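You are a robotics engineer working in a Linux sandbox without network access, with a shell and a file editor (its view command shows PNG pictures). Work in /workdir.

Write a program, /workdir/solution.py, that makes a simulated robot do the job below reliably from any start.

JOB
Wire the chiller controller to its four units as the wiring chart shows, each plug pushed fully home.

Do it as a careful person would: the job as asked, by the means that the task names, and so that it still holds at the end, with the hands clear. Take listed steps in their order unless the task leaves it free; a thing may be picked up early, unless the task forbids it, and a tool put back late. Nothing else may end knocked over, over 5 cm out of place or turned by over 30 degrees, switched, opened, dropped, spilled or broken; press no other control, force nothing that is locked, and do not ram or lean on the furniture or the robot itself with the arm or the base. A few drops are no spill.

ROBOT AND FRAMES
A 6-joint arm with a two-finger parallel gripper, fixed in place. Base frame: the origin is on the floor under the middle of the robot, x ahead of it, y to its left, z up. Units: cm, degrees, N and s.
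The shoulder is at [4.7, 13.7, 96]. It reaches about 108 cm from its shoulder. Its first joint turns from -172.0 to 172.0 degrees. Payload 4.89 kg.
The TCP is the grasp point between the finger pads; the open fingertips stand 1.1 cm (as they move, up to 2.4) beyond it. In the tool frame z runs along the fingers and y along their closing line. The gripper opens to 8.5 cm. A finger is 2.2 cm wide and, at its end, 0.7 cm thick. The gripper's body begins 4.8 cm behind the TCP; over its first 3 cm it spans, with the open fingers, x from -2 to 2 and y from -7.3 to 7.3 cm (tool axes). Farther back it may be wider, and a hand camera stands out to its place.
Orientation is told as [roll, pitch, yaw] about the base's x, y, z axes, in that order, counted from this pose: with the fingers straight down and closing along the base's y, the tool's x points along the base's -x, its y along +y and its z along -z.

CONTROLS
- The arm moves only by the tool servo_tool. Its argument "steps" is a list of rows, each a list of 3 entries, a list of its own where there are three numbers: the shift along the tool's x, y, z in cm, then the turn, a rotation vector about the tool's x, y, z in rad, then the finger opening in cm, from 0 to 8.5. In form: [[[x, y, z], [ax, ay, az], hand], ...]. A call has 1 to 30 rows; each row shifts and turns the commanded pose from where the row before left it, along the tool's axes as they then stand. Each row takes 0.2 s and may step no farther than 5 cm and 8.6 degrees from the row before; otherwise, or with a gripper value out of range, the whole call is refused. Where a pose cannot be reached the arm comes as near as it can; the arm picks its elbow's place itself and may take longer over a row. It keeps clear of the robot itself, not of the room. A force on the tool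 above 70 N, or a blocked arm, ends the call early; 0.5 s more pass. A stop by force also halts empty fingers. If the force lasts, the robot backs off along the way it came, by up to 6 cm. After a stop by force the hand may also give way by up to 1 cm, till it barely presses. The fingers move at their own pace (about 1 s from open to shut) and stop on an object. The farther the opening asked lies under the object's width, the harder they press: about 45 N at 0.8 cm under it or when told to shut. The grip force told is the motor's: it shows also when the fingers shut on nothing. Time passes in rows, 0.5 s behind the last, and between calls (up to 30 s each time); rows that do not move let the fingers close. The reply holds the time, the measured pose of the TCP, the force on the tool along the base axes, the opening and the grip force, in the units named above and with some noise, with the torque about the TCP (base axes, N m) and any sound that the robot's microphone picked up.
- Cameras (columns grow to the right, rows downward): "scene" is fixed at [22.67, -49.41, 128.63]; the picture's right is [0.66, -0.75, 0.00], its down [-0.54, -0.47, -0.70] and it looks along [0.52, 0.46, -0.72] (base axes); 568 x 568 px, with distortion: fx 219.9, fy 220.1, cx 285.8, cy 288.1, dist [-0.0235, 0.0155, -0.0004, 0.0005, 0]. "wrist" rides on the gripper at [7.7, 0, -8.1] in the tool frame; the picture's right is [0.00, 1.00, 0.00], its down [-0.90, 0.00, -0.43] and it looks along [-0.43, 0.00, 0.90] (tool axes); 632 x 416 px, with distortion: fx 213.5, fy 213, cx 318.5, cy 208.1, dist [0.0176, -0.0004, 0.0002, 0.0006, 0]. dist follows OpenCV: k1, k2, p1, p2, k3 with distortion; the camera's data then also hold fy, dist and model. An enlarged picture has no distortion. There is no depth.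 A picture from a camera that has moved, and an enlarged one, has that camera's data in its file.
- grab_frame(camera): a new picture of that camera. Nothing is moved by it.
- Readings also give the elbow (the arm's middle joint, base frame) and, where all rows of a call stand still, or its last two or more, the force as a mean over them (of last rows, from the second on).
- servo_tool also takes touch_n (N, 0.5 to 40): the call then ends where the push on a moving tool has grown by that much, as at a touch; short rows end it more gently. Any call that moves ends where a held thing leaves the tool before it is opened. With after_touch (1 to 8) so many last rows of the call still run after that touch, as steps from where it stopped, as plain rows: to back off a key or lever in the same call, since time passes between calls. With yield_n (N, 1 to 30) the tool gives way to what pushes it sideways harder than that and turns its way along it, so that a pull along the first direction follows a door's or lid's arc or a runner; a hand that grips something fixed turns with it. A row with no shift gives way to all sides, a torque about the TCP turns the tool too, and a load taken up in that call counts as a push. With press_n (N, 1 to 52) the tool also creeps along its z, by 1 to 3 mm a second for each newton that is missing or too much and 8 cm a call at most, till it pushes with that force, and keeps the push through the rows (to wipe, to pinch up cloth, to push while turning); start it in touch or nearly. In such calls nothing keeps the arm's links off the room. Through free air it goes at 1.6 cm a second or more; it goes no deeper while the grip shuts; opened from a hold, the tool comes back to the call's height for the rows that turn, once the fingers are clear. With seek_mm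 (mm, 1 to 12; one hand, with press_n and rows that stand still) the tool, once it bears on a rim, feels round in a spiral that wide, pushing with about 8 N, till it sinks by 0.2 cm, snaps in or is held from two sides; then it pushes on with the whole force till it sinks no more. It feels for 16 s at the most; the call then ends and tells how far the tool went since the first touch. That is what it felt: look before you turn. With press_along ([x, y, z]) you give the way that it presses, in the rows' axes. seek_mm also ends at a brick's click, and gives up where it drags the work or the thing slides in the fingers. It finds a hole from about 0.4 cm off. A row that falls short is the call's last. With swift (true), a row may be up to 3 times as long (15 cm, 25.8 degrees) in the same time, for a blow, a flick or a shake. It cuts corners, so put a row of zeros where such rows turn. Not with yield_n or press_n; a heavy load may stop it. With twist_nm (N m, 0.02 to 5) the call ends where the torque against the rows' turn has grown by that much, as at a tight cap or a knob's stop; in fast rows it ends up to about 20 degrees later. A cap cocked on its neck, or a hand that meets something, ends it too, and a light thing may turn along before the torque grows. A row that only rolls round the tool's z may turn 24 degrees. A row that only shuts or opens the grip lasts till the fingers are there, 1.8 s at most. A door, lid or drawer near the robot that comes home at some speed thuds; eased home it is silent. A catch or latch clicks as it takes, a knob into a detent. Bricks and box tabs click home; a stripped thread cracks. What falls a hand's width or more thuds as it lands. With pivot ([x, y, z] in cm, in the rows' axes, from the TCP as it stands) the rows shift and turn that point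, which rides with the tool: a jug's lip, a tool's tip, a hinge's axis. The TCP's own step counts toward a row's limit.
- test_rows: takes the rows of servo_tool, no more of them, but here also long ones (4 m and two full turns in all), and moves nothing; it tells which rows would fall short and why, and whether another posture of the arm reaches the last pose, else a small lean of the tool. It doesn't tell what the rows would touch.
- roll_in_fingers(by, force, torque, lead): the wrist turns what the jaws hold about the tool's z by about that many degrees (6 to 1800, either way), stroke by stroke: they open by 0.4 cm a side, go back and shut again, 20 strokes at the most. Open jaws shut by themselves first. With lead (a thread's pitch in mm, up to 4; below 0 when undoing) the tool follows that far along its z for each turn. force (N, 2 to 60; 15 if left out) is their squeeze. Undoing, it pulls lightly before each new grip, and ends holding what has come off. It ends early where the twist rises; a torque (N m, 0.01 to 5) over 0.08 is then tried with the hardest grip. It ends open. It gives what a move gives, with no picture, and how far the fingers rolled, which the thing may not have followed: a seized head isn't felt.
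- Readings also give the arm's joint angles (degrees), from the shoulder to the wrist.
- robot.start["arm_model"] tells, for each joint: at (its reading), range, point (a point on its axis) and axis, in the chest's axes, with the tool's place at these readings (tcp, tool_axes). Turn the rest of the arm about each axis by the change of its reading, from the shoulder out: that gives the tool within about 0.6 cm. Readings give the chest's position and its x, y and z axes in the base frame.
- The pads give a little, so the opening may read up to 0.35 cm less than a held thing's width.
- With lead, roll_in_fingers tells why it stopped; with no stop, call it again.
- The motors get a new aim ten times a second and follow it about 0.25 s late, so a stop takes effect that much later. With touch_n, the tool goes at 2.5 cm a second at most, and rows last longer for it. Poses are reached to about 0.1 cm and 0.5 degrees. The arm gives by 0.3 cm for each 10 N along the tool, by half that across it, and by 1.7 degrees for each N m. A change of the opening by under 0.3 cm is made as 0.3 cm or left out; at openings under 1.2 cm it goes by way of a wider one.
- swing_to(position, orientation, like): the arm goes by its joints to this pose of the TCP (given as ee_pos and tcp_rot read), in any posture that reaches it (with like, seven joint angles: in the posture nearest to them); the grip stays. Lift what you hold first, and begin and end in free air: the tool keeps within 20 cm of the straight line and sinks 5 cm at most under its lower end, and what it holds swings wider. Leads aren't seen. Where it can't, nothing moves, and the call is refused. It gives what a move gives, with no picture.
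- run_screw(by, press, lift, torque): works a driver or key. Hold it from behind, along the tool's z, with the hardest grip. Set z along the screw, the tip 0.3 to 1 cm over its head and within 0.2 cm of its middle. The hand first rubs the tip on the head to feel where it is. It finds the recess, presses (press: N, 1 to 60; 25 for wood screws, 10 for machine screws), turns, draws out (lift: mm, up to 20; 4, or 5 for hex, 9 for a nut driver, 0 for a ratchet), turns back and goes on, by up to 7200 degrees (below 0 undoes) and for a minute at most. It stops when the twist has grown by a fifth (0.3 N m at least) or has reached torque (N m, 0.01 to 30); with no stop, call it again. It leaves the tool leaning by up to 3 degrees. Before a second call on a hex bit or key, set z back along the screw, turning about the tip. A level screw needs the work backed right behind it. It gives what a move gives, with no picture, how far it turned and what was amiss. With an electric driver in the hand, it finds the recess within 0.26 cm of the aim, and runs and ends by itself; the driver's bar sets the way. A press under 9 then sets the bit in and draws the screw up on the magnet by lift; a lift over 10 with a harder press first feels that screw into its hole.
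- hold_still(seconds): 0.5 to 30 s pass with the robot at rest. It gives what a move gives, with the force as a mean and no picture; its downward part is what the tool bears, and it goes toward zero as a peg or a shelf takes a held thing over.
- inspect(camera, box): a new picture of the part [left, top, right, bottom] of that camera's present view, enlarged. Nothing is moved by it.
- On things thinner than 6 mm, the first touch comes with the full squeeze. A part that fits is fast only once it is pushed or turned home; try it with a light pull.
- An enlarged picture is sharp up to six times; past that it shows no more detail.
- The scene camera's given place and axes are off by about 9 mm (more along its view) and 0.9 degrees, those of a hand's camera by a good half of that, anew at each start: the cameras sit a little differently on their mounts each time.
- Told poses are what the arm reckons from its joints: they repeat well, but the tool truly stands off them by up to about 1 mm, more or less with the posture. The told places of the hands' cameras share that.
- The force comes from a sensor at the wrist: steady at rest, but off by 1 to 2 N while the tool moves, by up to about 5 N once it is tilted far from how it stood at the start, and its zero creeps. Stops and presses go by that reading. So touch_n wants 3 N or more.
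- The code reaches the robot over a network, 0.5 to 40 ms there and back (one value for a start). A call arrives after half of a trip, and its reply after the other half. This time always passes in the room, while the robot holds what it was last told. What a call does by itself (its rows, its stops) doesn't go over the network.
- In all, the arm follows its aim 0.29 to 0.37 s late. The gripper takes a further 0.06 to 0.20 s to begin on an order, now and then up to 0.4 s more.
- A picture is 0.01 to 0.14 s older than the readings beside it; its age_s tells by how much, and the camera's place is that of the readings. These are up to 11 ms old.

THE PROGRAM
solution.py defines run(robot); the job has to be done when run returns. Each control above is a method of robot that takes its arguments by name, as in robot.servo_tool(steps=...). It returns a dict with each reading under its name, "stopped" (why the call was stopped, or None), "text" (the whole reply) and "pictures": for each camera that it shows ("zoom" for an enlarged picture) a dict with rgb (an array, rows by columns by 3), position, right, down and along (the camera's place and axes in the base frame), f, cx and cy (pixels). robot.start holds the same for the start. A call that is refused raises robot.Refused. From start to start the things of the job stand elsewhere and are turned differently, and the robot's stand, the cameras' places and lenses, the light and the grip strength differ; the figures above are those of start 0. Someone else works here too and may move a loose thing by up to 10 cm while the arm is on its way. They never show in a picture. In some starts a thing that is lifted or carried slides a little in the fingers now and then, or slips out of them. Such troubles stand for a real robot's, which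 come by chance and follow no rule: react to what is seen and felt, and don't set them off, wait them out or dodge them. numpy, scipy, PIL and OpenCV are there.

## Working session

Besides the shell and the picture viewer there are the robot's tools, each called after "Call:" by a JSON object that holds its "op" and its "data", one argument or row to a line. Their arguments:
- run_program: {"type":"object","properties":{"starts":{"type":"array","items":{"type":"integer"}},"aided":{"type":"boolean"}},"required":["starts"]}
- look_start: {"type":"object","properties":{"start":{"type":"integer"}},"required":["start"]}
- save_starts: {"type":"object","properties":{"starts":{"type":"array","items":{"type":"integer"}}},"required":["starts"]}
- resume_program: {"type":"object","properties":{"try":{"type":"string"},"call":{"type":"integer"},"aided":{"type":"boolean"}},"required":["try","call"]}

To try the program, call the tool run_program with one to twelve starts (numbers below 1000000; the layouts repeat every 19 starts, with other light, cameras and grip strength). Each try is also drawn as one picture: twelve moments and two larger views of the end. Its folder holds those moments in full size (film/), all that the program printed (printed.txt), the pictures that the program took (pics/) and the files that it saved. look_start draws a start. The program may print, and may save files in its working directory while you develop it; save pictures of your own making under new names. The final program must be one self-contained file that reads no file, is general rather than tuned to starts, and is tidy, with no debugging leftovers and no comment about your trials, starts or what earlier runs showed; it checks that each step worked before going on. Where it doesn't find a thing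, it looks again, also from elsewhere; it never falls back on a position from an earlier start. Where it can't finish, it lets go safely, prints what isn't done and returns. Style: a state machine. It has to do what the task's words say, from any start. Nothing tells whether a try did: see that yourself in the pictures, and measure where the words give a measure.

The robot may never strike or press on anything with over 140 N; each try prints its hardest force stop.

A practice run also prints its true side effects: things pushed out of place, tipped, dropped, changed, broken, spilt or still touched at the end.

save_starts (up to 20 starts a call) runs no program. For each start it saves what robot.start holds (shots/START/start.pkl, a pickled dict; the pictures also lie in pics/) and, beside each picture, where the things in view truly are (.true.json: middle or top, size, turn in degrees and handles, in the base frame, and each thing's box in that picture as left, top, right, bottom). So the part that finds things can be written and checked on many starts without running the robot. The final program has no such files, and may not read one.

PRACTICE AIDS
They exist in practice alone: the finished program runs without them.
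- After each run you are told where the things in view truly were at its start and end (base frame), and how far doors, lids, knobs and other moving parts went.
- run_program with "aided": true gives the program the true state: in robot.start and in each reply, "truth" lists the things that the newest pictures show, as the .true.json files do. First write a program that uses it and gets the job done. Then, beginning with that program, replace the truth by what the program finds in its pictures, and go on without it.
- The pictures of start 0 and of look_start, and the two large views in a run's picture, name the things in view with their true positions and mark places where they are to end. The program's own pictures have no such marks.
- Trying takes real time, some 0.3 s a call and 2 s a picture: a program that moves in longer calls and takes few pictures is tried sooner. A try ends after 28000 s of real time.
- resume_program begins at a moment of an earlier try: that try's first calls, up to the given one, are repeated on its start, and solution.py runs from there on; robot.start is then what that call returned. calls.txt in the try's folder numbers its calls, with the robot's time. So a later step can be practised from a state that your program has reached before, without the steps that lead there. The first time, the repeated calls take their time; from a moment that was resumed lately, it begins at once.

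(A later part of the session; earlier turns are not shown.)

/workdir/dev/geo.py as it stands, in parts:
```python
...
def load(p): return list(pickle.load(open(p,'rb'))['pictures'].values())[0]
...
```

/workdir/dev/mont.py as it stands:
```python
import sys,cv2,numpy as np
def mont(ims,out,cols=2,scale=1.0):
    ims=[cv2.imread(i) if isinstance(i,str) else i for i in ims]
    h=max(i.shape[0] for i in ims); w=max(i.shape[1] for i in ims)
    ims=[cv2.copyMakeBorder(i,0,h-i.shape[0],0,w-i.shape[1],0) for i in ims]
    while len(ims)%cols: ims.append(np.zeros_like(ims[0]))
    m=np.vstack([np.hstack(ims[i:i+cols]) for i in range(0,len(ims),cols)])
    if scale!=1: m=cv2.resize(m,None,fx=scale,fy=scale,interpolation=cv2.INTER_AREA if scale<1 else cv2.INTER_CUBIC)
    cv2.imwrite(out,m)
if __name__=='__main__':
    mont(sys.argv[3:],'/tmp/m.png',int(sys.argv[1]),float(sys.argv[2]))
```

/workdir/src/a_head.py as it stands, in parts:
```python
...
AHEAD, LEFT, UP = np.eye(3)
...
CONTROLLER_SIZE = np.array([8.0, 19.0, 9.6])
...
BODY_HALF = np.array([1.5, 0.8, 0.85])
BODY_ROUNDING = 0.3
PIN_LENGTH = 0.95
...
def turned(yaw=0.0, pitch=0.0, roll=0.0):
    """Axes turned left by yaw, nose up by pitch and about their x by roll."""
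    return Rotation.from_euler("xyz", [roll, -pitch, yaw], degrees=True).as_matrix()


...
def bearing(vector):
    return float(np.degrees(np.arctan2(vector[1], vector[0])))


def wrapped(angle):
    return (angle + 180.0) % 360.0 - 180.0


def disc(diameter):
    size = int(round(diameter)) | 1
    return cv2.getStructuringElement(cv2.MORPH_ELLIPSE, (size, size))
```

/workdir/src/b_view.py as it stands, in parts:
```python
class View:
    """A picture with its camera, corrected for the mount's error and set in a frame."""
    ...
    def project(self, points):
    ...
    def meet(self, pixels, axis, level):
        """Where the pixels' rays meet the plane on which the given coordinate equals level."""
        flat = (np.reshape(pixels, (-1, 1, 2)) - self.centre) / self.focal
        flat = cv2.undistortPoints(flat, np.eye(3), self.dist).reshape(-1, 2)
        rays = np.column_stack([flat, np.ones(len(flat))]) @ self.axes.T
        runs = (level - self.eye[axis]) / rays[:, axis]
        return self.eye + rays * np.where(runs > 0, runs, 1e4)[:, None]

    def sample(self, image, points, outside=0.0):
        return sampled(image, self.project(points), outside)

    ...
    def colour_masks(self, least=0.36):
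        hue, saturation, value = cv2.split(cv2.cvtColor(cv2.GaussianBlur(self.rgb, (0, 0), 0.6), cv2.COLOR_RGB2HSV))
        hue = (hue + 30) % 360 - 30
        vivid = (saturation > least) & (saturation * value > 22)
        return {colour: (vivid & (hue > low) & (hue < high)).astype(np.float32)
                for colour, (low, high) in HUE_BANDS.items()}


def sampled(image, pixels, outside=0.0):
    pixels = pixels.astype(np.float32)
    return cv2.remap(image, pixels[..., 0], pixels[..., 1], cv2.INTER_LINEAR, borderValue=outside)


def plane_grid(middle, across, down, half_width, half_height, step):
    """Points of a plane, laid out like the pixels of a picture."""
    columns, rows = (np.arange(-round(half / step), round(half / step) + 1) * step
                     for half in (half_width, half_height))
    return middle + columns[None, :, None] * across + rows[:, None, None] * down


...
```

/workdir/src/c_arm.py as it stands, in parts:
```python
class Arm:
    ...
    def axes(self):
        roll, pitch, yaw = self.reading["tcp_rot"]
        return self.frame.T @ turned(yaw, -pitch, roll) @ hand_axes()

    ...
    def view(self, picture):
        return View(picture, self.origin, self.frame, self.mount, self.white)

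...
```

Call:
{"op": "run_program", "data": {
  "starts": [1,5,6,7,8,12,14,17,18]
}}

```text
start 1: the program ran to its end; ended at 53 s after 49 calls; force stops 0; side effects: none; picture: runs/008_start1/film.png
truly, at the start (base frame, cm): red lead middle [48.7, -38.1, 74.3]; red plug middle [54.1, -50.1, 74.8], turned -169.0 degrees; red plug middle [48.2, -51.2, 74.8], turned -169.0 degrees; blue lead middle [58.6, -27.6, 74.5]; blue plug middle [66.5, -38.1, 74.8], turned -157.0 degrees; blue plug middle [60.9, -40.4, 74.8], turned -151.0 degrees; yellow lead middle [72.6, -20.1, 74.3]; yellow plug middle [85.7, -20.8, 74.8], turned -106.0 degrees; yellow plug middle [84.0, -26.6, 74.8], turned -106.0 degrees; green lead middle [58.8, -25.4, 74.5]; green plug middle [71.9, -24.9, 74.8], turned -101.0 degrees; green plug middle [70.7, -30.6, 74.9], turned -100.0 degrees
truly, at the end (base frame, cm): red lead middle [48.7, -38.1, 74.3]; red plug middle [54.1, -50.1, 74.8], turned -169.0 degrees; red plug middle [48.2, -51.2, 74.8], turned -169.0 degrees; blue lead middle [58.6, -27.6, 74.5]; blue plug middle [66.5, -38.1, 74.8], turned -157.0 degrees; blue plug middle [60.9, -40.4, 74.8], turned -151.0 degrees; yellow lead middle [72.6, -20.1, 74.3]; yellow plug middle [85.7, -20.8, 74.8], turned -106.0 degrees; yellow plug middle [84.0, -26.6, 74.8], turned -106.0 degrees; green lead middle [58.8, -25.4, 74.5]; green plug middle [71.9, -24.9, 74.8], turned -101.0 degrees; green plug middle [70.7, -30.6, 74.9], turned -100.0 degrees; wiring chart middle [87.5, -57.6, 87.3], turned -138.0 degrees
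heading -27.379578216778803
boxes [(array([ 74.37157288, -35.17157288,  78.        ]), -45.0), (array([ 30.5539042 , -61.89888448,  78.        ]), 15.945395469665527)]
row (array([ 75.01283357, -34.77050958,  76.95697623]), np.float64(-44.536900921029044))
[ 0.143 -0.275 -0.065 -0.009  0.012  0.003] [[-0.04  7.18  3.07]
 [-0.07  2.78  3.07]
 [-0.09 -1.62  3.07]
 [-0.11 -6.02  3.07]] 0.15534871061683475
[(0.99, [-0.1, 30.4, 3.3]), (0.99, [-0.1, -17.4, 3.1]), (0.99, [-0.1, -29.5, 3.1]), (0.98, [-0.1, 18.5, 3.2])]
RESULT [ 0.149 -0.289 -0.06  -0.009  0.012  0.003] origin [ 75.36 -34.3   74.02] yaw -44.84 miss 0.17 [[0.09, 29.99, 3.01], [0.03, 18.0, 3.01], [-0.05, -18.0, 3.01], [-0.04, -29.99, 2.99]] 13.2

start 5: the program ran to its end; ended at 52 s after 49 calls; force stops 0; side effects: none; picture: runs/008_start5/film.png
truly, at the start (base frame, cm): red lead middle [29.2, -44.0, 74.3]; red plug middle [38.7, -53.1, 74.8], turned -147.0 degrees; red plug middle [33.6, -56.3, 74.8], turned -147.0 degrees; blue lead middle [36.0, -34.6, 74.3]; blue plug middle [48.8, -37.3, 74.8], turned -115.0 degrees; blue plug middle [46.3, -42.7, 74.8], turned -115.0 degrees; yellow lead middle [64.3, -17.8, 74.3]; yellow plug middle [77.4, -18.5, 74.8], turned -106.0 degrees; yellow plug middle [75.7, -24.3, 74.8], turned -106.0 degrees; green lead middle [52.4, -20.5, 74.3]; green plug middle [64.3, -25.8, 74.8], turned -127.0 degrees; green plug middle [60.7, -30.5, 74.8], turned -127.0 degrees; wiring chart middle [70.0, -64.1, 87.3], turned -134.0 degrees
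truly, at the end (base frame, cm): red lead middle [29.2, -44.0, 74.3]; red plug middle [38.7, -53.1, 74.8], turned -147.0 degrees; red plug middle [33.6, -56.3, 74.8], turned -147.0 degrees; blue lead middle [36.0, -34.6, 74.3]; blue plug middle [48.8, -37.3, 74.8], turned -115.0 degrees; blue plug middle [46.3, -42.7, 74.8], turned -115.0 degrees; yellow lead middle [64.3, -17.8, 74.3]; yellow plug middle [77.4, -18.5, 74.8], turned -106.0 degrees; yellow plug middle [75.7, -24.3, 74.8], turned -106.0 degrees; green lead middle [52.4, -20.5, 74.3]; green plug middle [64.3, -25.8, 74.8], turned -127.0 degrees; green plug middle [60.7, -30.5, 74.8], turned -127.0 degrees; wiring chart middle [70.0, -64.1, 87.3], turned -134.0 degrees
heading -34.09741111958239
boxes [(array([ 61.48719995, -40.85854129,  78.        ]), -43.2642936706543)]
row (array([ 61.25059159, -41.23818962,  77.24604235]), np.float64(-43.925213239068086))
[-0.234  0.06   0.216  0.002  0.003  0.01 ] [[ 0.24  6.47  2.85]
 [ 0.18  2.07  2.85]
 [ 0.11 -2.33  2.85]
 [ 0.04 -6.73  2.85]] 0.12186589628549882
[(0.99, [0.1, 29.4, 3.3]), (0.98, [0.1, -30.6, 2.4]), (0.98, [0.1, 17.7, 3.1]), (0.98, [0.1, -18.3, 2.6])]
RESULT [-0.253  0.04   0.224  0.002  0.003  0.01 ] origin [ 61.25 -41.43  74.08] yaw -44.77 miss 0.15 [[0.06, 30.0, 3.05], [0.07, 18.0, 3.0], [-0.07, -18.0, 2.98], [-0.12, -30.0, 2.97]] 13.2

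start 6: the program ran to its end; ended at 54 s after 49 calls; force stops 0; side effects: none; picture: runs/008_start6/film.png
truly, at the start (base frame, cm): red lead middle [33.7, -53.1, 74.3]; red plug middle [43.0, -62.4, 74.8], turned -148.0 degrees; red plug middle [37.9, -65.5, 74.8], turned -148.0 degrees; blue lead middle [46.3, -44.6, 74.3]; blue plug middle [57.3, -51.7, 74.8], turned -136.0 degrees; blue plug middle [53.0, -55.9, 74.8], turned -136.0 degrees; yellow lead middle [64.2, -22.1, 74.5]; yellow plug middle [77.1, -23.7, 74.8], turned -111.0 degrees; yellow plug middle [75.3, -29.4, 74.9], turned -113.0 degrees; green lead middle [69.4, -25.0, 74.3]; green plug middle [74.4, -37.1, 74.8], turned -172.0 degrees; green plug middle [68.4, -37.9, 74.8], turned -170.0 degrees
truly, at the end (base frame, cm): red lead middle [33.7, -53.1, 74.3]; red plug middle [43.0, -62.4, 74.8], turned -148.0 degrees; red plug middle [37.9, -65.5, 74.8], turned -148.0 degrees; blue lead middle [46.3, -44.6, 74.3]; blue plug middle [57.3, -51.7, 74.8], turned -136.0 degrees; blue plug middle [53.0, -55.9, 74.8], turned -136.0 degrees; yellow lead middle [64.2, -22.1, 74.5]; yellow plug middle [77.1, -23.7, 74.8], turned -111.0 degrees; yellow plug middle [75.3, -29.4, 74.9], turned -113.0 degrees; green lead middle [69.4, -25.0, 74.3]; green plug middle [74.4, -37.1, 74.8], turned -172.0 degrees; green plug middle [68.4, -37.9, 74.8], turned -170.0 degrees; wiring chart middle [81.1, -71.2, 87.3], turned -135.0 degrees
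heading -35.90580411784629
boxes [(array([ 70.77157288, -50.37157288,  78.        ]), -45.0), (array([ 23.2350884, -76.5286549,  78.       ]), 7.594643592834473)]
row (array([ 68.45280361, -48.73973851,  76.89708487]), np.float64(-44.630313286374616))
[-0.13  -0.058 -0.34   0.003  0.005  0.004] [[-0.33  6.62  3.12]
 [-0.35  2.22  3.12]
 [-0.37 -2.18  3.12]
 [-0.39 -6.58  3.12]] 0.07063807763783814
[(0.98, [-0.4, -30.1, 3.0]), (0.98, [-0.4, 30.0, 3.2]), (0.98, [-0.4, 18.0, 3.2]), (0.98, [-0.4, -18.0, 3.1])]
RESULT [-0.148 -0.061 -0.338  0.003  0.005  0.004] origin [ 68.21 -48.48  74.01] yaw -44.89 miss 0.1 [[0.06, 30.02, 3.0], [0.01, 18.02, 3.01], [-0.03, -18.01, 2.98], [-0.07, -30.02, 3.0]] 13.2

start 7: the program ran to its end; ended at 54 s after 49 calls; force stops 0; side effects: none; picture: runs/008_start7/film.png
truly, at the start (base frame, cm): red lead middle [34.6, -38.0, 74.3]; red plug middle [46.0, -44.5, 74.8], turned -133.0 degrees; red plug middle [41.9, -48.9, 74.8], turned -133.0 degrees; blue lead middle [55.9, -24.5, 74.4]; blue plug middle [64.2, -34.2, 74.8], turned -159.0 degrees; blue plug middle [58.6, -36.3, 74.8], turned -159.0 degrees; yellow lead middle [75.9, 0.1, 74.3]; yellow plug middle [88.0, -4.9, 74.8], turned -126.0 degrees; yellow plug middle [84.5, -9.8, 74.8], turned -126.0 degrees; green lead middle [49.0, -18.2, 74.3]; green plug middle [61.8, -20.6, 74.8], turned -114.0 degrees; green plug middle [59.4, -26.1, 74.8], turned -114.0 degrees
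truly, at the end (base frame, cm): red lead middle [34.6, -38.0, 74.3]; red plug middle [46.0, -44.5, 74.8], turned -133.0 degrees; red plug middle [41.9, -48.9, 74.8], turned -133.0 degrees; blue lead middle [55.9, -24.5, 74.4]; blue plug middle [64.2, -34.2, 74.8], turned -159.0 degrees; blue plug middle [58.6, -36.3, 74.8], turned -159.0 degrees; yellow lead middle [75.9, 0.1, 74.3]; yellow plug middle [84.5, -9.8, 74.8], turned -126.0 degrees; green lead middle [49.0, -18.2, 74.3]; green plug middle [61.8, -20.6, 74.8], turned -114.0 degrees; green plug middle [59.4, -26.1, 74.8], turned -114.0 degrees; wiring chart middle [84.8, -51.2, 87.3], turned -139.0 degrees
heading -26.103508880546926
boxes [(array([ 71.17157288, -36.77157288,  78.        ]), -45.0), (array([105.6,  20.4,  78. ]), 0.0)]
row (array([ 68.67633212, -35.17998025,  77.26621077]), np.float64(-44.88544478009252))
[ 0.411 -0.653 -0.45   0.005 -0.003  0.002] [[-0.86  6.92  2.66]
 [-0.87  2.52  2.66]
 [-0.89 -1.88  2.66]
 [-0.9  -6.28  2.66]] 0.04450795164333954
[(0.99, [-0.9, -17.7, 2.6]), (0.98, [-0.9, -29.8, 2.5]), (0.98, [-0.9, 30.2, 2.8]), (0.98, [-0.9, 18.2, 2.7])]
RESULT [ 0.369 -0.636 -0.456  0.006 -0.002  0.002] origin [ 68.27 -34.35  73.93] yaw -45.05 miss 0.13 [[-0.01, 30.0, 3.0], [-0.02, 18.0, 3.02], [0.03, -17.99, 3.0], [0.07, -29.99, 2.97]] 13.2

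start 8: the program crashed; ended at 5 s after 4 calls; force stops 0; side effects: none; picture: runs/008_start8/film.png
truly, at the start (base frame, cm): red lead middle [31.7, -44.6, 74.3]; red plug middle [43.6, -50.2, 74.8], turned -129.0 degrees; red plug middle [39.8, -54.9, 74.8], turned -129.0 degrees; blue lead middle [53.5, -29.9, 74.3]; blue plug middle [63.4, -38.4, 74.8], turned -144.0 degrees; blue plug middle [58.6, -41.9, 74.8], turned -144.0 degrees; yellow lead middle [68.7, -11.7, 74.3]; yellow plug middle [77.6, -21.3, 74.8], turned -150.0 degrees; yellow plug middle [72.4, -24.3, 74.8], turned -150.0 degrees; green lead middle [64.4, -30.0, 74.3]; green plug middle [75.6, -36.6, 74.8], turned -134.0 degrees; green plug middle [71.4, -40.9, 74.8], turned -134.0 degrees
truly, at the end (base frame, cm): red lead middle [31.7, -44.6, 74.3]; red plug middle [43.6, -50.2, 74.8], turned -129.0 degrees; red plug middle [39.8, -54.9, 74.8], turned -129.0 degrees; blue lead middle [53.5, -29.9, 74.3]; blue plug middle [63.4, -38.4, 74.8], turned -144.0 degrees; blue plug middle [58.6, -41.9, 74.8], turned -144.0 degrees; yellow lead middle [68.7, -11.7, 74.3]; yellow plug middle [77.6, -21.3, 74.8], turned -150.0 degrees; yellow plug middle [72.4, -24.3, 74.8], turned -150.0 degrees; green lead middle [64.4, -30.0, 74.3]; green plug middle [75.6, -36.6, 74.8], turned -134.0 degrees; green plug middle [71.4, -40.9, 74.8], turned -134.0 degrees; wiring chart middle [85.0, -65.0, 87.3], turned -141.0 degrees
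heading -29.251638917356665
boxes [(array([ 73.48026547, -47.58855802,  78.        ]), -64.53665161132812)]
row None
Traceback (most recent call last):
  File "solution.py", line 355, in run
    middle, yaw = found
    ^^^^^^^^^^^
TypeError: cannot unpack non-iterable NoneType object

start 12: the program ran to its end; ended at 55 s after 49 calls; force stops 0; side effects: none; picture: runs/008_start12/film.png
truly, at the start (base frame, cm): red lead middle [34.8, -34.9, 74.3]; red plug middle [47.9, -34.0, 74.8], turned -99.0 degrees; red plug middle [46.9, -39.9, 74.8], turned -99.0 degrees; blue lead middle [55.9, -16.1, 74.3]; blue plug middle [64.0, -26.4, 74.8], turned -155.0 degrees; blue plug middle [58.5, -28.9, 74.8], turned -155.0 degrees; yellow lead middle [72.7, 4.0, 74.3]; yellow plug middle [81.6, -5.7, 74.8], turned -151.0 degrees; yellow plug middle [76.3, -8.6, 74.8], turned -151.0 degrees; green lead middle [68.6, -11.5, 74.3]; green plug middle [78.1, -20.5, 74.8], turned -147.0 degrees; green plug middle [73.0, -23.8, 74.8], turned -147.0 degrees
truly, at the end (base frame, cm): red lead middle [34.8, -34.9, 74.3]; red plug middle [47.9, -34.0, 74.8], turned -99.0 degrees; red plug middle [46.9, -39.9, 74.8], turned -99.0 degrees; blue lead middle [55.9, -16.1, 74.3]; blue plug middle [64.0, -26.4, 74.8], turned -155.0 degrees; blue plug middle [58.5, -28.9, 74.8], turned -155.0 degrees; yellow lead middle [72.7, 4.0, 74.3]; yellow plug middle [81.6, -5.7, 74.8], turned -151.0 degrees; yellow plug middle [76.3, -8.6, 74.8], turned -151.0 degrees; green lead middle [68.6, -11.5, 74.3]; green plug middle [78.1, -20.5, 74.8], turned -147.0 degrees; green plug middle [73.0, -23.8, 74.8], turned -147.0 degrees; wiring chart middle [90.1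, -45.5, 87.3], turned -142.0 degrees
heading -22.217699753250923
boxes [(array([ 71.17157288, -30.37157288,  78.        ]), -45.0)]
row (array([ 71.72382884, -30.43140808,  76.93691277]), np.float64(-44.300799303155415))
[-0.082 -0.056  0.181 -0.009  0.002  0.008] [[ 0.44  6.64  3.13]
 [ 0.39  2.24  3.13]
 [ 0.34 -2.16  3.13]
 [ 0.29 -6.56  3.13]] 0.13923517564463594
[(0.99, [0.4, 29.6, 3.5]), (0.99, [0.4, -18.2, 2.8]), (0.99, [0.4, 17.9, 3.3]), (0.98, [0.4, -30.5, 2.6])]
RESULT [-0.118 -0.052  0.181 -0.009  0.003  0.008] origin [ 72.   -30.66  74.07] yaw -44.95 miss 0.15 [[-0.06, 30.01, 3.02], [-0.02, 18.02, 2.99], [0.04, -18.01, 2.97], [0.06, -30.02, 2.99]] 13.2

start 14: the program ran to its end; ended at 54 s after 49 calls; force stops 0; side effects: none; picture: runs/008_start14/film.png
truly, at the start (base frame, cm): red lead middle [39.4, -39.5, 74.3]; red plug middle [46.5, -50.5, 74.8], turned -161.0 degrees; red plug middle [40.8, -52.5, 74.8], turned -161.0 degrees; blue lead middle [56.5, -26.3, 74.3]; blue plug middle [62.6, -37.8, 74.8], turned -165.0 degrees; blue plug middle [56.8, -39.4, 74.8], turned -165.0 degrees; yellow lead middle [65.9, -18.9, 74.6]; yellow plug middle [78.2, -19.6, 74.8], turned -106.0 degrees; yellow plug middle [78.1, -25.1, 74.8], turned -114.0 degrees; green lead middle [64.4, -22.1, 74.6]; green plug middle [74.2, -30.7, 74.8], turned -150.0 degrees; green plug middle [69.1, -34.2, 74.8], turned -139.0 degrees
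truly, at the end (base frame, cm): red lead middle [39.4, -39.5, 74.3]; red plug middle [46.5, -50.5, 74.8], turned -161.0 degrees; red plug middle [40.8, -52.5, 74.8], turned -161.0 degrees; blue lead middle [56.5, -26.3, 74.3]; blue plug middle [62.6, -37.8, 74.8], turned -165.0 degrees; blue plug middle [56.8, -39.4, 74.8], turned -165.0 degrees; yellow lead middle [65.9, -18.9, 74.6]; yellow plug middle [78.2, -19.6, 74.8], turned -106.0 degrees; yellow plug middle [78.1, -25.1, 74.8], turned -114.0 degrees; green lead middle [64.4, -22.1, 74.6]; green plug middle [74.2, -30.7, 74.8], turned -150.0 degrees; green plug middle [69.1, -34.2, 74.8], turned -139.0 degrees; wiring chart middle [82.2, -60.4, 87.3], turned -130.0 degrees
heading -30.516630095040824
boxes [(array([ 70.37157288, -42.77157288,  78.        ]), -45.0)]
row (array([ 68.36117306, -41.06126277,  77.05986101]), np.float64(-44.94033205081441))
[-0.301 -0.233  0.12  -0.008  0.002 -0.   ] [[ 0.17  6.35  2.94]
 [ 0.17  1.95  2.94]
 [ 0.17 -2.45  2.94]
 [ 0.17 -6.85  2.94]] 0.1065511931873857
[(0.99, [0.2, -18.3, 2.9]), (0.99, [0.2, 29.9, 2.8]), (0.99, [0.2, 17.8, 2.9]), (0.99, [0.2, -30.3, 3.0])]
RESULT [-0.312 -0.246  0.125 -0.008  0.002 -0.   ] origin [ 68.3  -41.36  73.99] yaw -44.92 miss 0.15 [[0.0, 30.03, 3.01], [-0.01, 18.02, 3.01], [-0.03, -18.01, 3.01], [-0.04, -30.01, 3.01]] 13.2

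start 17: the program ran to its end; ended at 54 s after 49 calls; force stops 0; side effects: none; picture: runs/008_start17/film.png
truly, at the start (base frame, cm): red lead middle [35.3, -36.7, 74.3]; red plug middle [42.4, -47.7, 74.8], turned -161.0 degrees; red plug middle [36.7, -49.7, 74.8], turned -161.0 degrees; blue lead middle [42.1, -24.3, 74.3]; blue plug middle [54.7, -27.8, 74.8], turned -119.0 degrees; blue plug middle [51.8, -33.1, 74.8], turned -119.0 degrees; yellow lead middle [60.8, -1.7, 74.3]; yellow plug middle [72.7, -7.0, 74.8], turned -127.0 degrees; yellow plug middle [69.0, -11.8, 74.8], turned -127.0 degrees; green lead middle [60.1, -18.4, 74.3]; green plug middle [73.0, -19.9, 74.8], turned -110.0 degrees; green plug middle [71.0, -25.5, 74.8], turned -110.0 degrees
truly, at the end (base frame, cm): red lead middle [35.3, -36.7, 74.3]; red plug middle [42.4, -47.7, 74.8], turned -161.0 degrees; red plug middle [36.7, -49.7, 74.8], turned -161.0 degrees; blue lead middle [42.1, -24.3, 74.3]; blue plug middle [54.7, -27.8, 74.8], turned -119.0 degrees; blue plug middle [51.8, -33.1, 74.8], turned -119.0 degrees; yellow lead middle [60.8, -1.7, 74.3]; yellow plug middle [72.7, -7.0, 74.8], turned -127.0 degrees; yellow plug middle [69.0, -11.8, 74.8], turned -127.0 degrees; green lead middle [60.1, -18.4, 74.3]; green plug middle [73.0, -19.9, 74.8], turned -110.0 degrees; green plug middle [71.0, -25.5, 74.8], turned -110.0 degrees; wiring chart middle [75.9, -60.0, 87.3], turned -130.0 degrees
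heading -22.64819266160629
boxes [(array([ 64.37157288, -39.17157288,  78.        ]), -45.0)]
row (array([ 65.21623249, -37.96822476,  76.7240341 ]), np.float64(-44.90066239685569))
[-0.128 -0.063 -0.459 -0.002 -0.002 -0.001] [[-0.35  6.4   3.28]
 [-0.34  2.    3.28]
 [-0.34 -2.4   3.28]
 [-0.34 -6.8   3.28]] 0.13665396791893158
[(0.98, [-0.3, -18.2, 3.3]), (0.98, [-0.3, 17.8, 3.2]), (0.97, [-0.3, -30.2, 3.4]), (0.97, [-0.3, 29.8, 3.2])]
RESULT [-0.097 -0.088 -0.445 -0.003 -0.002 -0.   ] origin [ 64.84 -37.85  73.98] yaw -44.9 miss 0.16 [[0.08, 29.98, 2.98], [0.02, 18.01, 3.02], [0.04, -18.0, 2.98], [-0.02, -30.0, 3.01]] 13.2

start 18: the program ran to its end; ended at 54 s after 49 calls; force stops 0; side effects: none; picture: runs/008_start18/film.png
truly, at the start (base frame, cm): red lead middle [43.0, -39.3, 74.3]; red plug middle [56.1, -39.2, 74.8], turned -103.0 degrees; red plug middle [54.8, -45.1, 74.8], turned -103.0 degrees; blue lead middle [64.6, -13.8, 74.3]; blue plug middle [72.5, -24.2, 74.8], turned -156.0 degrees; blue plug middle [67.0, -26.7, 74.8], turned -156.0 degrees; yellow lead middle [81.7, -3.4, 74.3]; yellow plug middle [93.3, -11.0, 74.8], turned -129.0 degrees; yellow plug middle [87.6, -14.0, 74.8], turned -131.0 degrees; green lead middle [74.1, -7.7, 74.3]; green plug middle [83.2, -16.9, 74.8], turned -145.0 degrees; green plug middle [78.4, -20.2, 74.8], turned -150.0 degrees
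truly, at the end (base frame, cm): red lead middle [43.0, -39.3, 74.3]; red plug middle [56.1, -39.2, 74.8], turned -103.0 degrees; red plug middle [54.8, -45.1, 74.8], turned -103.0 degrees; blue lead middle [64.6, -13.8, 74.3]; blue plug middle [72.5, -24.2, 74.8], turned -156.0 degrees; blue plug middle [67.0, -26.7, 74.8], turned -156.0 degrees; yellow lead middle [81.7, -3.4, 74.3]; yellow plug middle [93.3, -11.0, 74.8], turned -129.0 degrees; yellow plug middle [87.6, -14.0, 74.8], turned -131.0 degrees; green lead middle [74.1, -7.7, 74.3]; green plug middle [83.2, -16.9, 74.8], turned -145.0 degrees; green plug middle [78.4, -20.2, 74.8], turned -150.0 degrees; wiring chart middle [95.4, -47.3, 87.3], turned -131.0 degrees
heading -17.305900259184007
boxes [(array([ 78.46600933, -31.91442109,  78.        ]), -38.41805648803711)]
row (array([ 79.08972302, -30.77958758,  77.33226969]), np.float64(-44.88465153358097))
[-0.005 -0.07   0.025  0.008 -0.003  0.004] [[-0.14  6.47  2.72]
 [-0.17  2.07  2.72]
 [-0.19 -2.33  2.72]
 [-0.21 -6.73  2.72]] 0.18304482959871393
[(0.99, [-0.2, 17.9, 2.8]), (0.99, [-0.2, 29.8, 2.9]), (0.98, [-0.2, -18.2, 2.6]), (0.98, [-0.2, -30.3, 2.5])]
RESULT [-0.01  -0.066  0.023  0.008 -0.003  0.004] origin [ 78.87 -30.75  74.05] yaw -45.18 miss 0.21 [[-0.07, 30.01, 3.0], [-0.06, 18.03, 3.0], [0.04, -17.99, 3.0], [0.08, -29.98, 3.01]] 13.2
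```

```bash
cd /workdir; python3 dev/mont.py 2 1 $(ls runs/008_start8/pics/*.png | tail -n 2)
```

```text
(no output)
```

View /tmp/m.png

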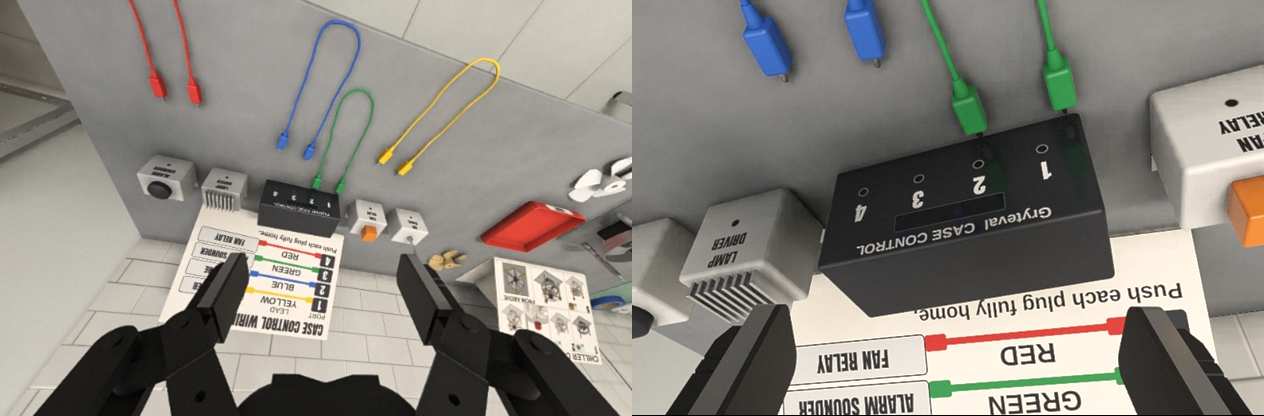

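```bash
cd /workdir; cat > src/e_chart.py <<'EOF'

def ink_of(patch, bright=False):
    """The print in a patch as values from 0 to 1, cut to its extent; None if there is none."""
    patch = patch if bright else -patch
    ground, full = np.percentile(patch, [30, 99])
    if full - ground < 25:
        return None
    ink = np.clip((patch - ground) / (full - ground), 0, 1)
    count, labels, boxes, _ = cv2.connectedComponentsWithStats((ink > 0.5).astype(np.uint8))
    inside = [label for label, (x, y, w, h, area) in enumerate(boxes)
              if label and area > 20 and min(x, y) > 0 and x + w < ink.shape[1] and y + h < ink.shape[0]]
    if not inside:
        return None
    kept = np.isin(labels, inside).astype(np.uint8)
    return cropped(ink * cv2.dilate(kept, disc(5)))


def cropped(ink):
    x, y, w, h = cv2.boundingRect((ink > 0.5).astype(np.uint8))
    return ink[y:y + h, x:x + w]


def in_one_line(ink):
    """The lines of a label set one after the other, as the chart prints them."""
    printed = np.flatnonzero(ink.max(axis=1) > 0.5)
    words = []
    for rows in np.split(printed, np.flatnonzero(np.diff(printed) > 1) + 1):
        word = cropped(ink[rows[0]:rows[-1] + 1])
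        words += [cv2.resize(word, (max(1, round(40 * word.shape[1] / word.shape[0])), 40)), np.zeros((40, 11), word.dtype)]
    return np.hstack(words[:-1])


def pair_up(wanted, offered, size):
    """For each wanted print the index of the offered one that reads the same, or None if in doubt."""
    def shape(ink):
        small = cv2.GaussianBlur(cv2.resize(ink, size, interpolation=cv2.INTER_AREA), (0, 0), 1.2).ravel()
        return (small - small.mean()) / (small.std() * np.sqrt(small.size) + 1e-9)

    if any(ink is None for ink in [*wanted, *offered]):
        return None
    likeness = np.array([[shape(a) @ shape(b) for b in offered] for a in wanted])
    rows, columns = linear_sum_assignment(-likeness)
    totals = sorted(likeness[rows, order].sum() for order in itertools.permutations(columns))
    return list(columns) if likeness[rows, columns].min() > 0.45 and totals[-1] - totals[-2] > 0.25 else None


def print_over_socket(view, socket, is_port):
    """The number over a port or the name over a unit's socket."""
    middle, half_width, half_height = (2.1, 1.6, 1.45) if is_port else (2.65, 3.5, 2.0)
    face = view.sample(view.grey, plane_grid(socket + middle * UP, -LEFT, -UP, half_width, half_height, 0.03))
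    ink = ink_of(face, bright=is_port)
    return ink if ink is None or is_port else in_one_line(ink)


def chart_rows(view):
    """(colour, port number's print, unit name's print) for each of the chart's rows, or None."""
    bars = []
    for colour, mask in view.colour_masks().items():
        count, labels, boxes, _ = cv2.connectedComponentsWithStats(mask.astype(np.uint8))
        found = []
        for label in np.flatnonzero(boxes[1:, 2] > 60) + 1:
            pixels = np.argwhere(labels == label)[:, ::-1].astype(np.float32)
            middle = pixels.mean(axis=0)
            along = np.linalg.svd(pixels - middle, full_matrices=False)[2][0]
            along *= -np.sign(along[0])
            runs, offsets = (pixels - middle) @ along, (pixels - middle) @ [along[1], -along[0]]
            behind_the_row = view.meet(middle, 2, 0.0)[0, 0] > 0
            if behind_the_row and np.ptp(offsets) < 0.2 * np.ptp(runs):
                found.append((np.ptp(runs), middle + np.outer([runs.min(), runs.max()], along)))
        if not found:
            return None
        bars.append((colour, max(found, key=lambda bar: bar[0])[1]))
    bars.sort(key=lambda bar: -bar[1][:, 1].mean())
    sheet = np.array([[(0.0, row), (1.0, row)] for row in range(len(bars))]).reshape(-1, 2)
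    to_picture = cv2.findHomography(sheet, np.concatenate([ends for _, ends in bars]))[0]
    if to_picture is None:
        return None

    def field(left, right, top, bottom, columns):
        grid = np.dstack(np.meshgrid(np.linspace(left, right, columns), np.linspace(top, bottom, 70)))
        return sampled(view.grey, cv2.perspectiveTransform(grid, to_picture))

    return [(colour, ink_of(field(-0.235, -0.02, row - 0.58, row + 0.2, 70), bright=True),
             ink_of(field(1.015, 1.72, row - 0.54, row + 0.14, 320))) for row, (colour, _) in enumerate(bars)]

EOF
cat > src/f_plugs.py <<'EOF'

class Plug:
    """A plug's colour and pose: the middle of its body, and axes with x towards the pin."""

    def __init__(self, colour, place, axes):
        self.colour, self.place, self.axes = colour, np.asarray(place, float), axes

    @property
    def yaw(self):
        return bearing(self.axes[:, 0])

    @property
    def tip(self):
        return self.at([BODY_HALF[0] + PIN_LENGTH, 0, 0])

    def at(self, points):
        return self.place + np.asarray(points) @ self.axes.T

    def moved(self, place, axes):
        """This plug in the frame that the given pose is told in."""
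        return Plug(self.colour, place + axes @ self.place, axes @ self.axes)

    def relative_to(self, place, axes):
        return self.moved(-axes.T @ place, axes.T)


def plug_surfaces():
    """Points on a plug's two convex parts: the rounded body and the cone behind it."""
    height, spin = np.linspace(-1, 1, 700), np.arange(700) * 2.39996
    ball = np.column_stack([np.sqrt(1 - height ** 2) * np.cos(spin), np.sqrt(1 - height ** 2) * np.sin(spin), height])
    body = np.where(ball < 0, -1, 1) * (BODY_HALF - BODY_ROUNDING) + BODY_ROUNDING * ball
    cone = [[-BODY_HALF[0] - back, radius * np.cos(angle), radius * np.sin(angle)]
            for back, radius in zip((0, CONE_LENGTH), CONE_RADII) for angle in np.radians(np.arange(0, 360, 12))]
    return body, np.array(cone)


PLUG_SURFACES = plug_surfaces()


def plug_outline(view, plug):
    """Points of the plug (in its own frame) that lie on its outline, and the picture's normals there."""
    clouds = [view.project(plug.at(surface)).astype(np.float32) for surface in PLUG_SURFACES]
    hulls = [cv2.convexHull(cloud, returnPoints=False).ravel() for cloud in clouds]
    points, normals = [], []
    for part, count in ((0, 72), (1, 24)):
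        loop = np.append(hulls[part], hulls[part][0])
        pixels, surface = clouds[part][loop], PLUG_SURFACES[part][loop]
        sides = np.diff(pixels, axis=0)
        lengths = np.linalg.norm(sides, axis=1) + 1e-9
        run = np.concatenate([[0], np.cumsum(lengths)])
        for distance in (np.arange(count) + 0.5) * run[-1] / count:
            side = np.searchsorted(run, distance) - 1
            share = (distance - run[side]) / lengths[side]
            pixel = pixels[side] + share * sides[side]
            point = surface[side] + share * (surface[side + 1] - surface[side])
            covered = cv2.pointPolygonTest(clouds[1 - part][hulls[1 - part]], tuple(map(float, pixel)), True) > -2
            on_cable = point[0] < 0.02 - BODY_HALF[0] - CONE_LENGTH and abs(point[1]) < 0.24
            if not covered and not on_cable:
                normal = np.array([sides[side][1], -sides[side][0]]) / lengths[side]
                points.append(point)
                normals.append(normal * np.sign(normal @ (pixel - pixels.mean(axis=0))))
    return np.array(points), np.array(normals)


def fit_plug(view, guess, spread, searches=(0.45, 0.25, 0.12, 0.12)):
    """Fit a plug's outline to the picture: (plug, share of the outline that is confirmed).

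    spread tells how far it may be from the guess, along and about its own axes."""
    masks = view.colour_masks(0.3)
    own = cv2.dilate(masks[guess.colour], disc(5))
    others = sum(mask for colour, mask in masks.items() if colour != guess.colour)
    vividness = cv2.GaussianBlur(np.ptp(view.rgb, axis=2) * own * (others == 0), (0, 0), 0.8)
    scale = view.focal[0] / max((guess.place - view.eye) @ view.axes[:, 2], 1.0)
    spread = np.array(spread, float)

    def posed(x):
        return Plug(guess.colour, guess.at(x[:3]), guess.axes @ Rotation.from_rotvec(np.radians(x[3:])).as_matrix())

    change, confirmed = np.zeros(6), 0.0
    for search in searches:
        points, normals = plug_outline(view, posed(change))
        if len(points) < 20:
            return guess, 0.0
        steps = np.arange(-search * scale - 2, search * scale + 2, 0.25)
        lines = view.project(posed(change).at(points))[:, None] + steps[None, :, None] * normals[:, None]
        profiles = sampled(vividness, lines)
        falls = profiles[:, :-8] - profiles[:, 8:]
        best = falls.argmax(axis=1)
        found = (falls.max(axis=1) > 5) & (best > 0) & (best < falls.shape[1] - 1)
        if found.sum() < 12:
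            return guess, 0.0
        edges = lines[np.arange(len(best)), best + 4]

        def misses(x):
            return ((view.project(posed(x).at(points)) - edges) * normals).sum(axis=1)[found] / scale

        def costs(x):
            miss = misses(x) / (0.2 * search)
            return np.concatenate([np.sign(miss) * np.sqrt(np.log1p(miss ** 2)) * 0.2 * search / 0.04, x / spread])

        change = least_squares(costs, change, x_scale=spread, max_nfev=20).x
        confirmed = np.sum(np.abs(misses(change)) < max(0.06, 1.0 / scale)) / len(points)
    return posed(change), float(confirmed)


LYING_SPREAD = (0.6, 0.6, 0.03, 1.0, 1.0, 15.0)
PLUG_INSIDE = np.array([(x, y) for x in (-1.2, -0.6, 0, 0.6, 1.2) for y in (-0.55, 0, 0.55)]
                       + [(x, 0) for x in (-1.8, -2.1, -2.4, -2.7, -3.1, -3.5)] * 2)
PLUG_OUTSIDE = np.array([(x, y) for x in (-1, 0, 1) for y in (-1.4, 1.4)] + [(2.2, y) for y in (-0.5, 0, 0.5)] * 2
                        + [(x, y) for x in (-2.3, -3.0) for y in (-0.8, 0.8)])


def loose_plugs(view, middle, half_size, seated):
    """(confirmed share, plug) for the plugs that lie on the bench round middle, best first."""
    step = 0.1
    grid = plane_grid(np.array([*middle[:2], BODY_HALF[2]]), AHEAD, LEFT, *half_size, step)
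    masks = view.colour_masks()
    for plug in seated:
        corners = view.project(plug.at(PLUG_SURFACES[0] * 1.15)).astype(np.int32)
        cv2.fillConvexPoly(masks[plug.colour], cv2.convexHull(corners), 0.0)
    maps = {colour: view.sample(mask, grid) * (grid[..., 0] < CONTROLLER_SIZE[0]) for colour, mask in masks.items()}
    shifts = np.array(list(itertools.product(np.arange(-6, 7, 2.0), repeat=2)))
    yaws = np.arange(0, 360, 10.0)
    turns = np.array([turned(yaw)[:2, :2] for yaw in yaws])
    found = []
    for colour, own in maps.items():
        covered = np.maximum(own, 0.6 * np.minimum(sum(maps.values()) - own, 1))
        density = cv2.GaussianBlur(own, (0, 0), 0.55 / step)
        for seed in np.argwhere((density > 0.42) & (density == cv2.dilate(density, disc(1.4 / step)))):
            def mean_over(image, pattern):
                pixels = seed[::-1] + shifts[:, None, None] + np.einsum("aij,pj->api", turns, pattern / step)
                return sampled(image, pixels.reshape(-1, len(pattern), 2)).mean(axis=1)

            score = mean_over(covered, PLUG_INSIDE) - mean_over(own, PLUG_OUTSIDE)
            shift, turn = divmod(int(score.argmax()), len(yaws))
            if score.max() > 0.5:
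                guess = Plug(colour, grid[tuple(seed)] + step * np.append(shifts[shift], 0), turned(yaws[turn]))
                plug, confirmed = fit_plug(view, guess, LYING_SPREAD, (0.5, 0.25))
                if confirmed > 0.45:
                    found.append((confirmed, plug))
    return distinct(found)


def distinct(found):
    """Of sightings (merit, plug) of the same plug, the best one each; best first."""
    kept = []
    for merit, plug in sorted(found, key=lambda item: -item[0]):
        if all(other.colour != plug.colour or np.linalg.norm(other.place - plug.place) > 1.45 for _, other in kept):
            kept.append((merit, plug))
    return kept

EOF
cat > dev/t1.py <<'EOF'
import sys,glob,json,time; sys.path[:0]=['dev','.']
from mont import mont
import pickle,numpy as np,cv2
exec(''.join(open(f).read() for f in sorted(glob.glob('src/[a-f]_*.py'))))
np.set_printoptions(precision=2,suppress=True,linewidth=170)
tiles=[]
for f in sorted(glob.glob('runs/00[78]_*/survey.pkl')):
    d=pickle.load(open(f,'rb')); n=int(f.split('start')[1].split('/')[0])
    V={k:View(p,d['origin'],d['frame'],d['mount'],d['white']) for k,p in d['pics'].items()}
    t=time.time()
    found=distinct(sum([loose_plugs(V[f'top{y}'],np.array([-16,y]),(16,17),[]) for y in (22,0,-22)],[]))
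    T=[x for x in json.load(open(f'shots/{n}/pics/000_scene.true.json'))['things'] if 'plug' in x['name']]
    out=[]
    for m,p in found:
        w=d['origin']+d['frame']@p.at([-.13,0,0]); tt=min(T,key=lambda x:np.linalg.norm(w-x['centre']))
        out.append(f"{p.colour[0]}{m:.2f}/{np.linalg.norm((w-tt['centre'])[:2]):.2f}/{wrapped(p.yaw-45-tt['yaw']-90):.0f}")
    print(n,len(found),' '.join(out),round(time.time()-t,1))
    rows=chart_rows(V['chart']); names=[print_over_socket(V[f'u{i}_0'],d['sockets'][i],False) for i in range(4,8)]
    if rows is None: print('  no rows'); continue
    print('   ',[r[0] for r in rows],pair_up([r[2] for r in rows],names,(128,16)))
    if len(tiles)<36: tiles+=[cv2.resize((x*255).astype(np.uint8),(240,40)) if x is not None else np.zeros((40,240),np.uint8) for x in [r[1] for r in rows]+[r[2] for r in rows]+names]
mont([cv2.copyMakeBorder(t,4,4,4,4,0,value=128) for t in tiles],'/tmp/m.png',4)
EOF
python3 dev/t1.py | sed 's/np.int64//g'
```

```text
13 8 b1.00/0.20/0 y0.99/0.11/-0 g0.99/0.06/0 y0.99/0.10/-0 r0.99/0.13/0 r0.99/0.08/-0 g0.97/0.17/0 b0.96/0.09/0 0.7
    ['yellow', 'blue', 'green', 'red'] [(2), (0), (3), (1)]
2 8 y1.00/0.09/-0 r1.00/0.07/-1 b1.00/0.06/0 b0.99/0.06/-0 g0.99/0.06/0 y0.99/0.09/-0 r0.97/0.09/0 g0.97/0.06/-1 0.8
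    ['yellow', 'blue', 'green', 'red'] [(2), (0), (3), (1)]
1 8 y1.00/0.04/-0 g1.00/0.10/-1 b1.00/0.09/0 r1.00/0.03/-1 b1.00/0.18/-0 r0.97/0.07/0 g0.95/0.12/0 y0.52/0.62/-3 0.7
    ['yellow', 'blue', 'green', 'red'] [(2), (0), (3), (1)]
12 8 y1.00/0.24/0 y1.00/0.26/1 g1.00/0.24/-0 g1.00/0.16/-1 r1.00/0.24/-0 r1.00/0.23/0 b1.00/0.22/-0 b0.96/0.19/0 0.6
    ['yellow', 'blue', 'green', 'red'] [(2), (0), (3), (1)]
14 8 y1.00/0.11/-1 y1.00/0.14/-1 g1.00/0.10/-1 g1.00/0.11/0 b1.00/0.04/-0 b1.00/0.12/-1 r0.99/0.07/-0 r0.99/0.08/0 0.7
    ['yellow', 'blue', 'green', 'red'] [(2), (0), (3), (1)]
17 8 y1.00/0.09/-0 y1.00/0.07/-0 g1.00/0.05/0 b1.00/0.05/-0 b1.00/0.01/-0 r0.99/0.10/0 r0.97/0.09/1 g0.96/0.10/0 0.6
    ['yellow', 'blue', 'green', 'red'] [(2), (0), (3), (1)]
18 8 g1.00/0.13/0 r1.00/0.18/0 r1.00/0.11/0 y0.99/0.07/0 y0.99/0.09/0 g0.99/0.12/-0 b0.97/0.13/-1 b0.96/0.07/0 0.7
    ['yellow', 'blue', 'green', 'red'] [(2), (0), (3), (1)]
5 8 y1.00/0.07/-1 g1.00/0.17/0 g1.00/0.07/1 b1.00/0.07/0 b1.00/0.06/0 y0.99/0.07/-0 r0.97/0.01/0 r0.92/0.12/-1 0.7
    ['yellow', 'blue', 'green', 'red'] [(2), (0), (3), (1)]
6 8 y1.00/0.14/-0 b1.00/0.11/-1 b1.00/0.07/-0 r1.00/0.13/-1 g0.99/0.12/0 y0.99/0.06/0 r0.99/0.15/-1 g0.99/0.09/0 0.8
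    ['yellow', 'blue', 'green', 'red'] [(2), (0), (3), (1)]
7 8 y1.00/0.11/1 y1.00/0.09/1 b1.00/0.07/1 r1.00/0.14/-1 b1.00/0.05/0 g0.99/0.07/1 g0.99/0.10/-0 r0.99/0.10/-0 0.6
    ['yellow', 'blue', 'green', 'red'] [(2), (0), (3), (1)]
```

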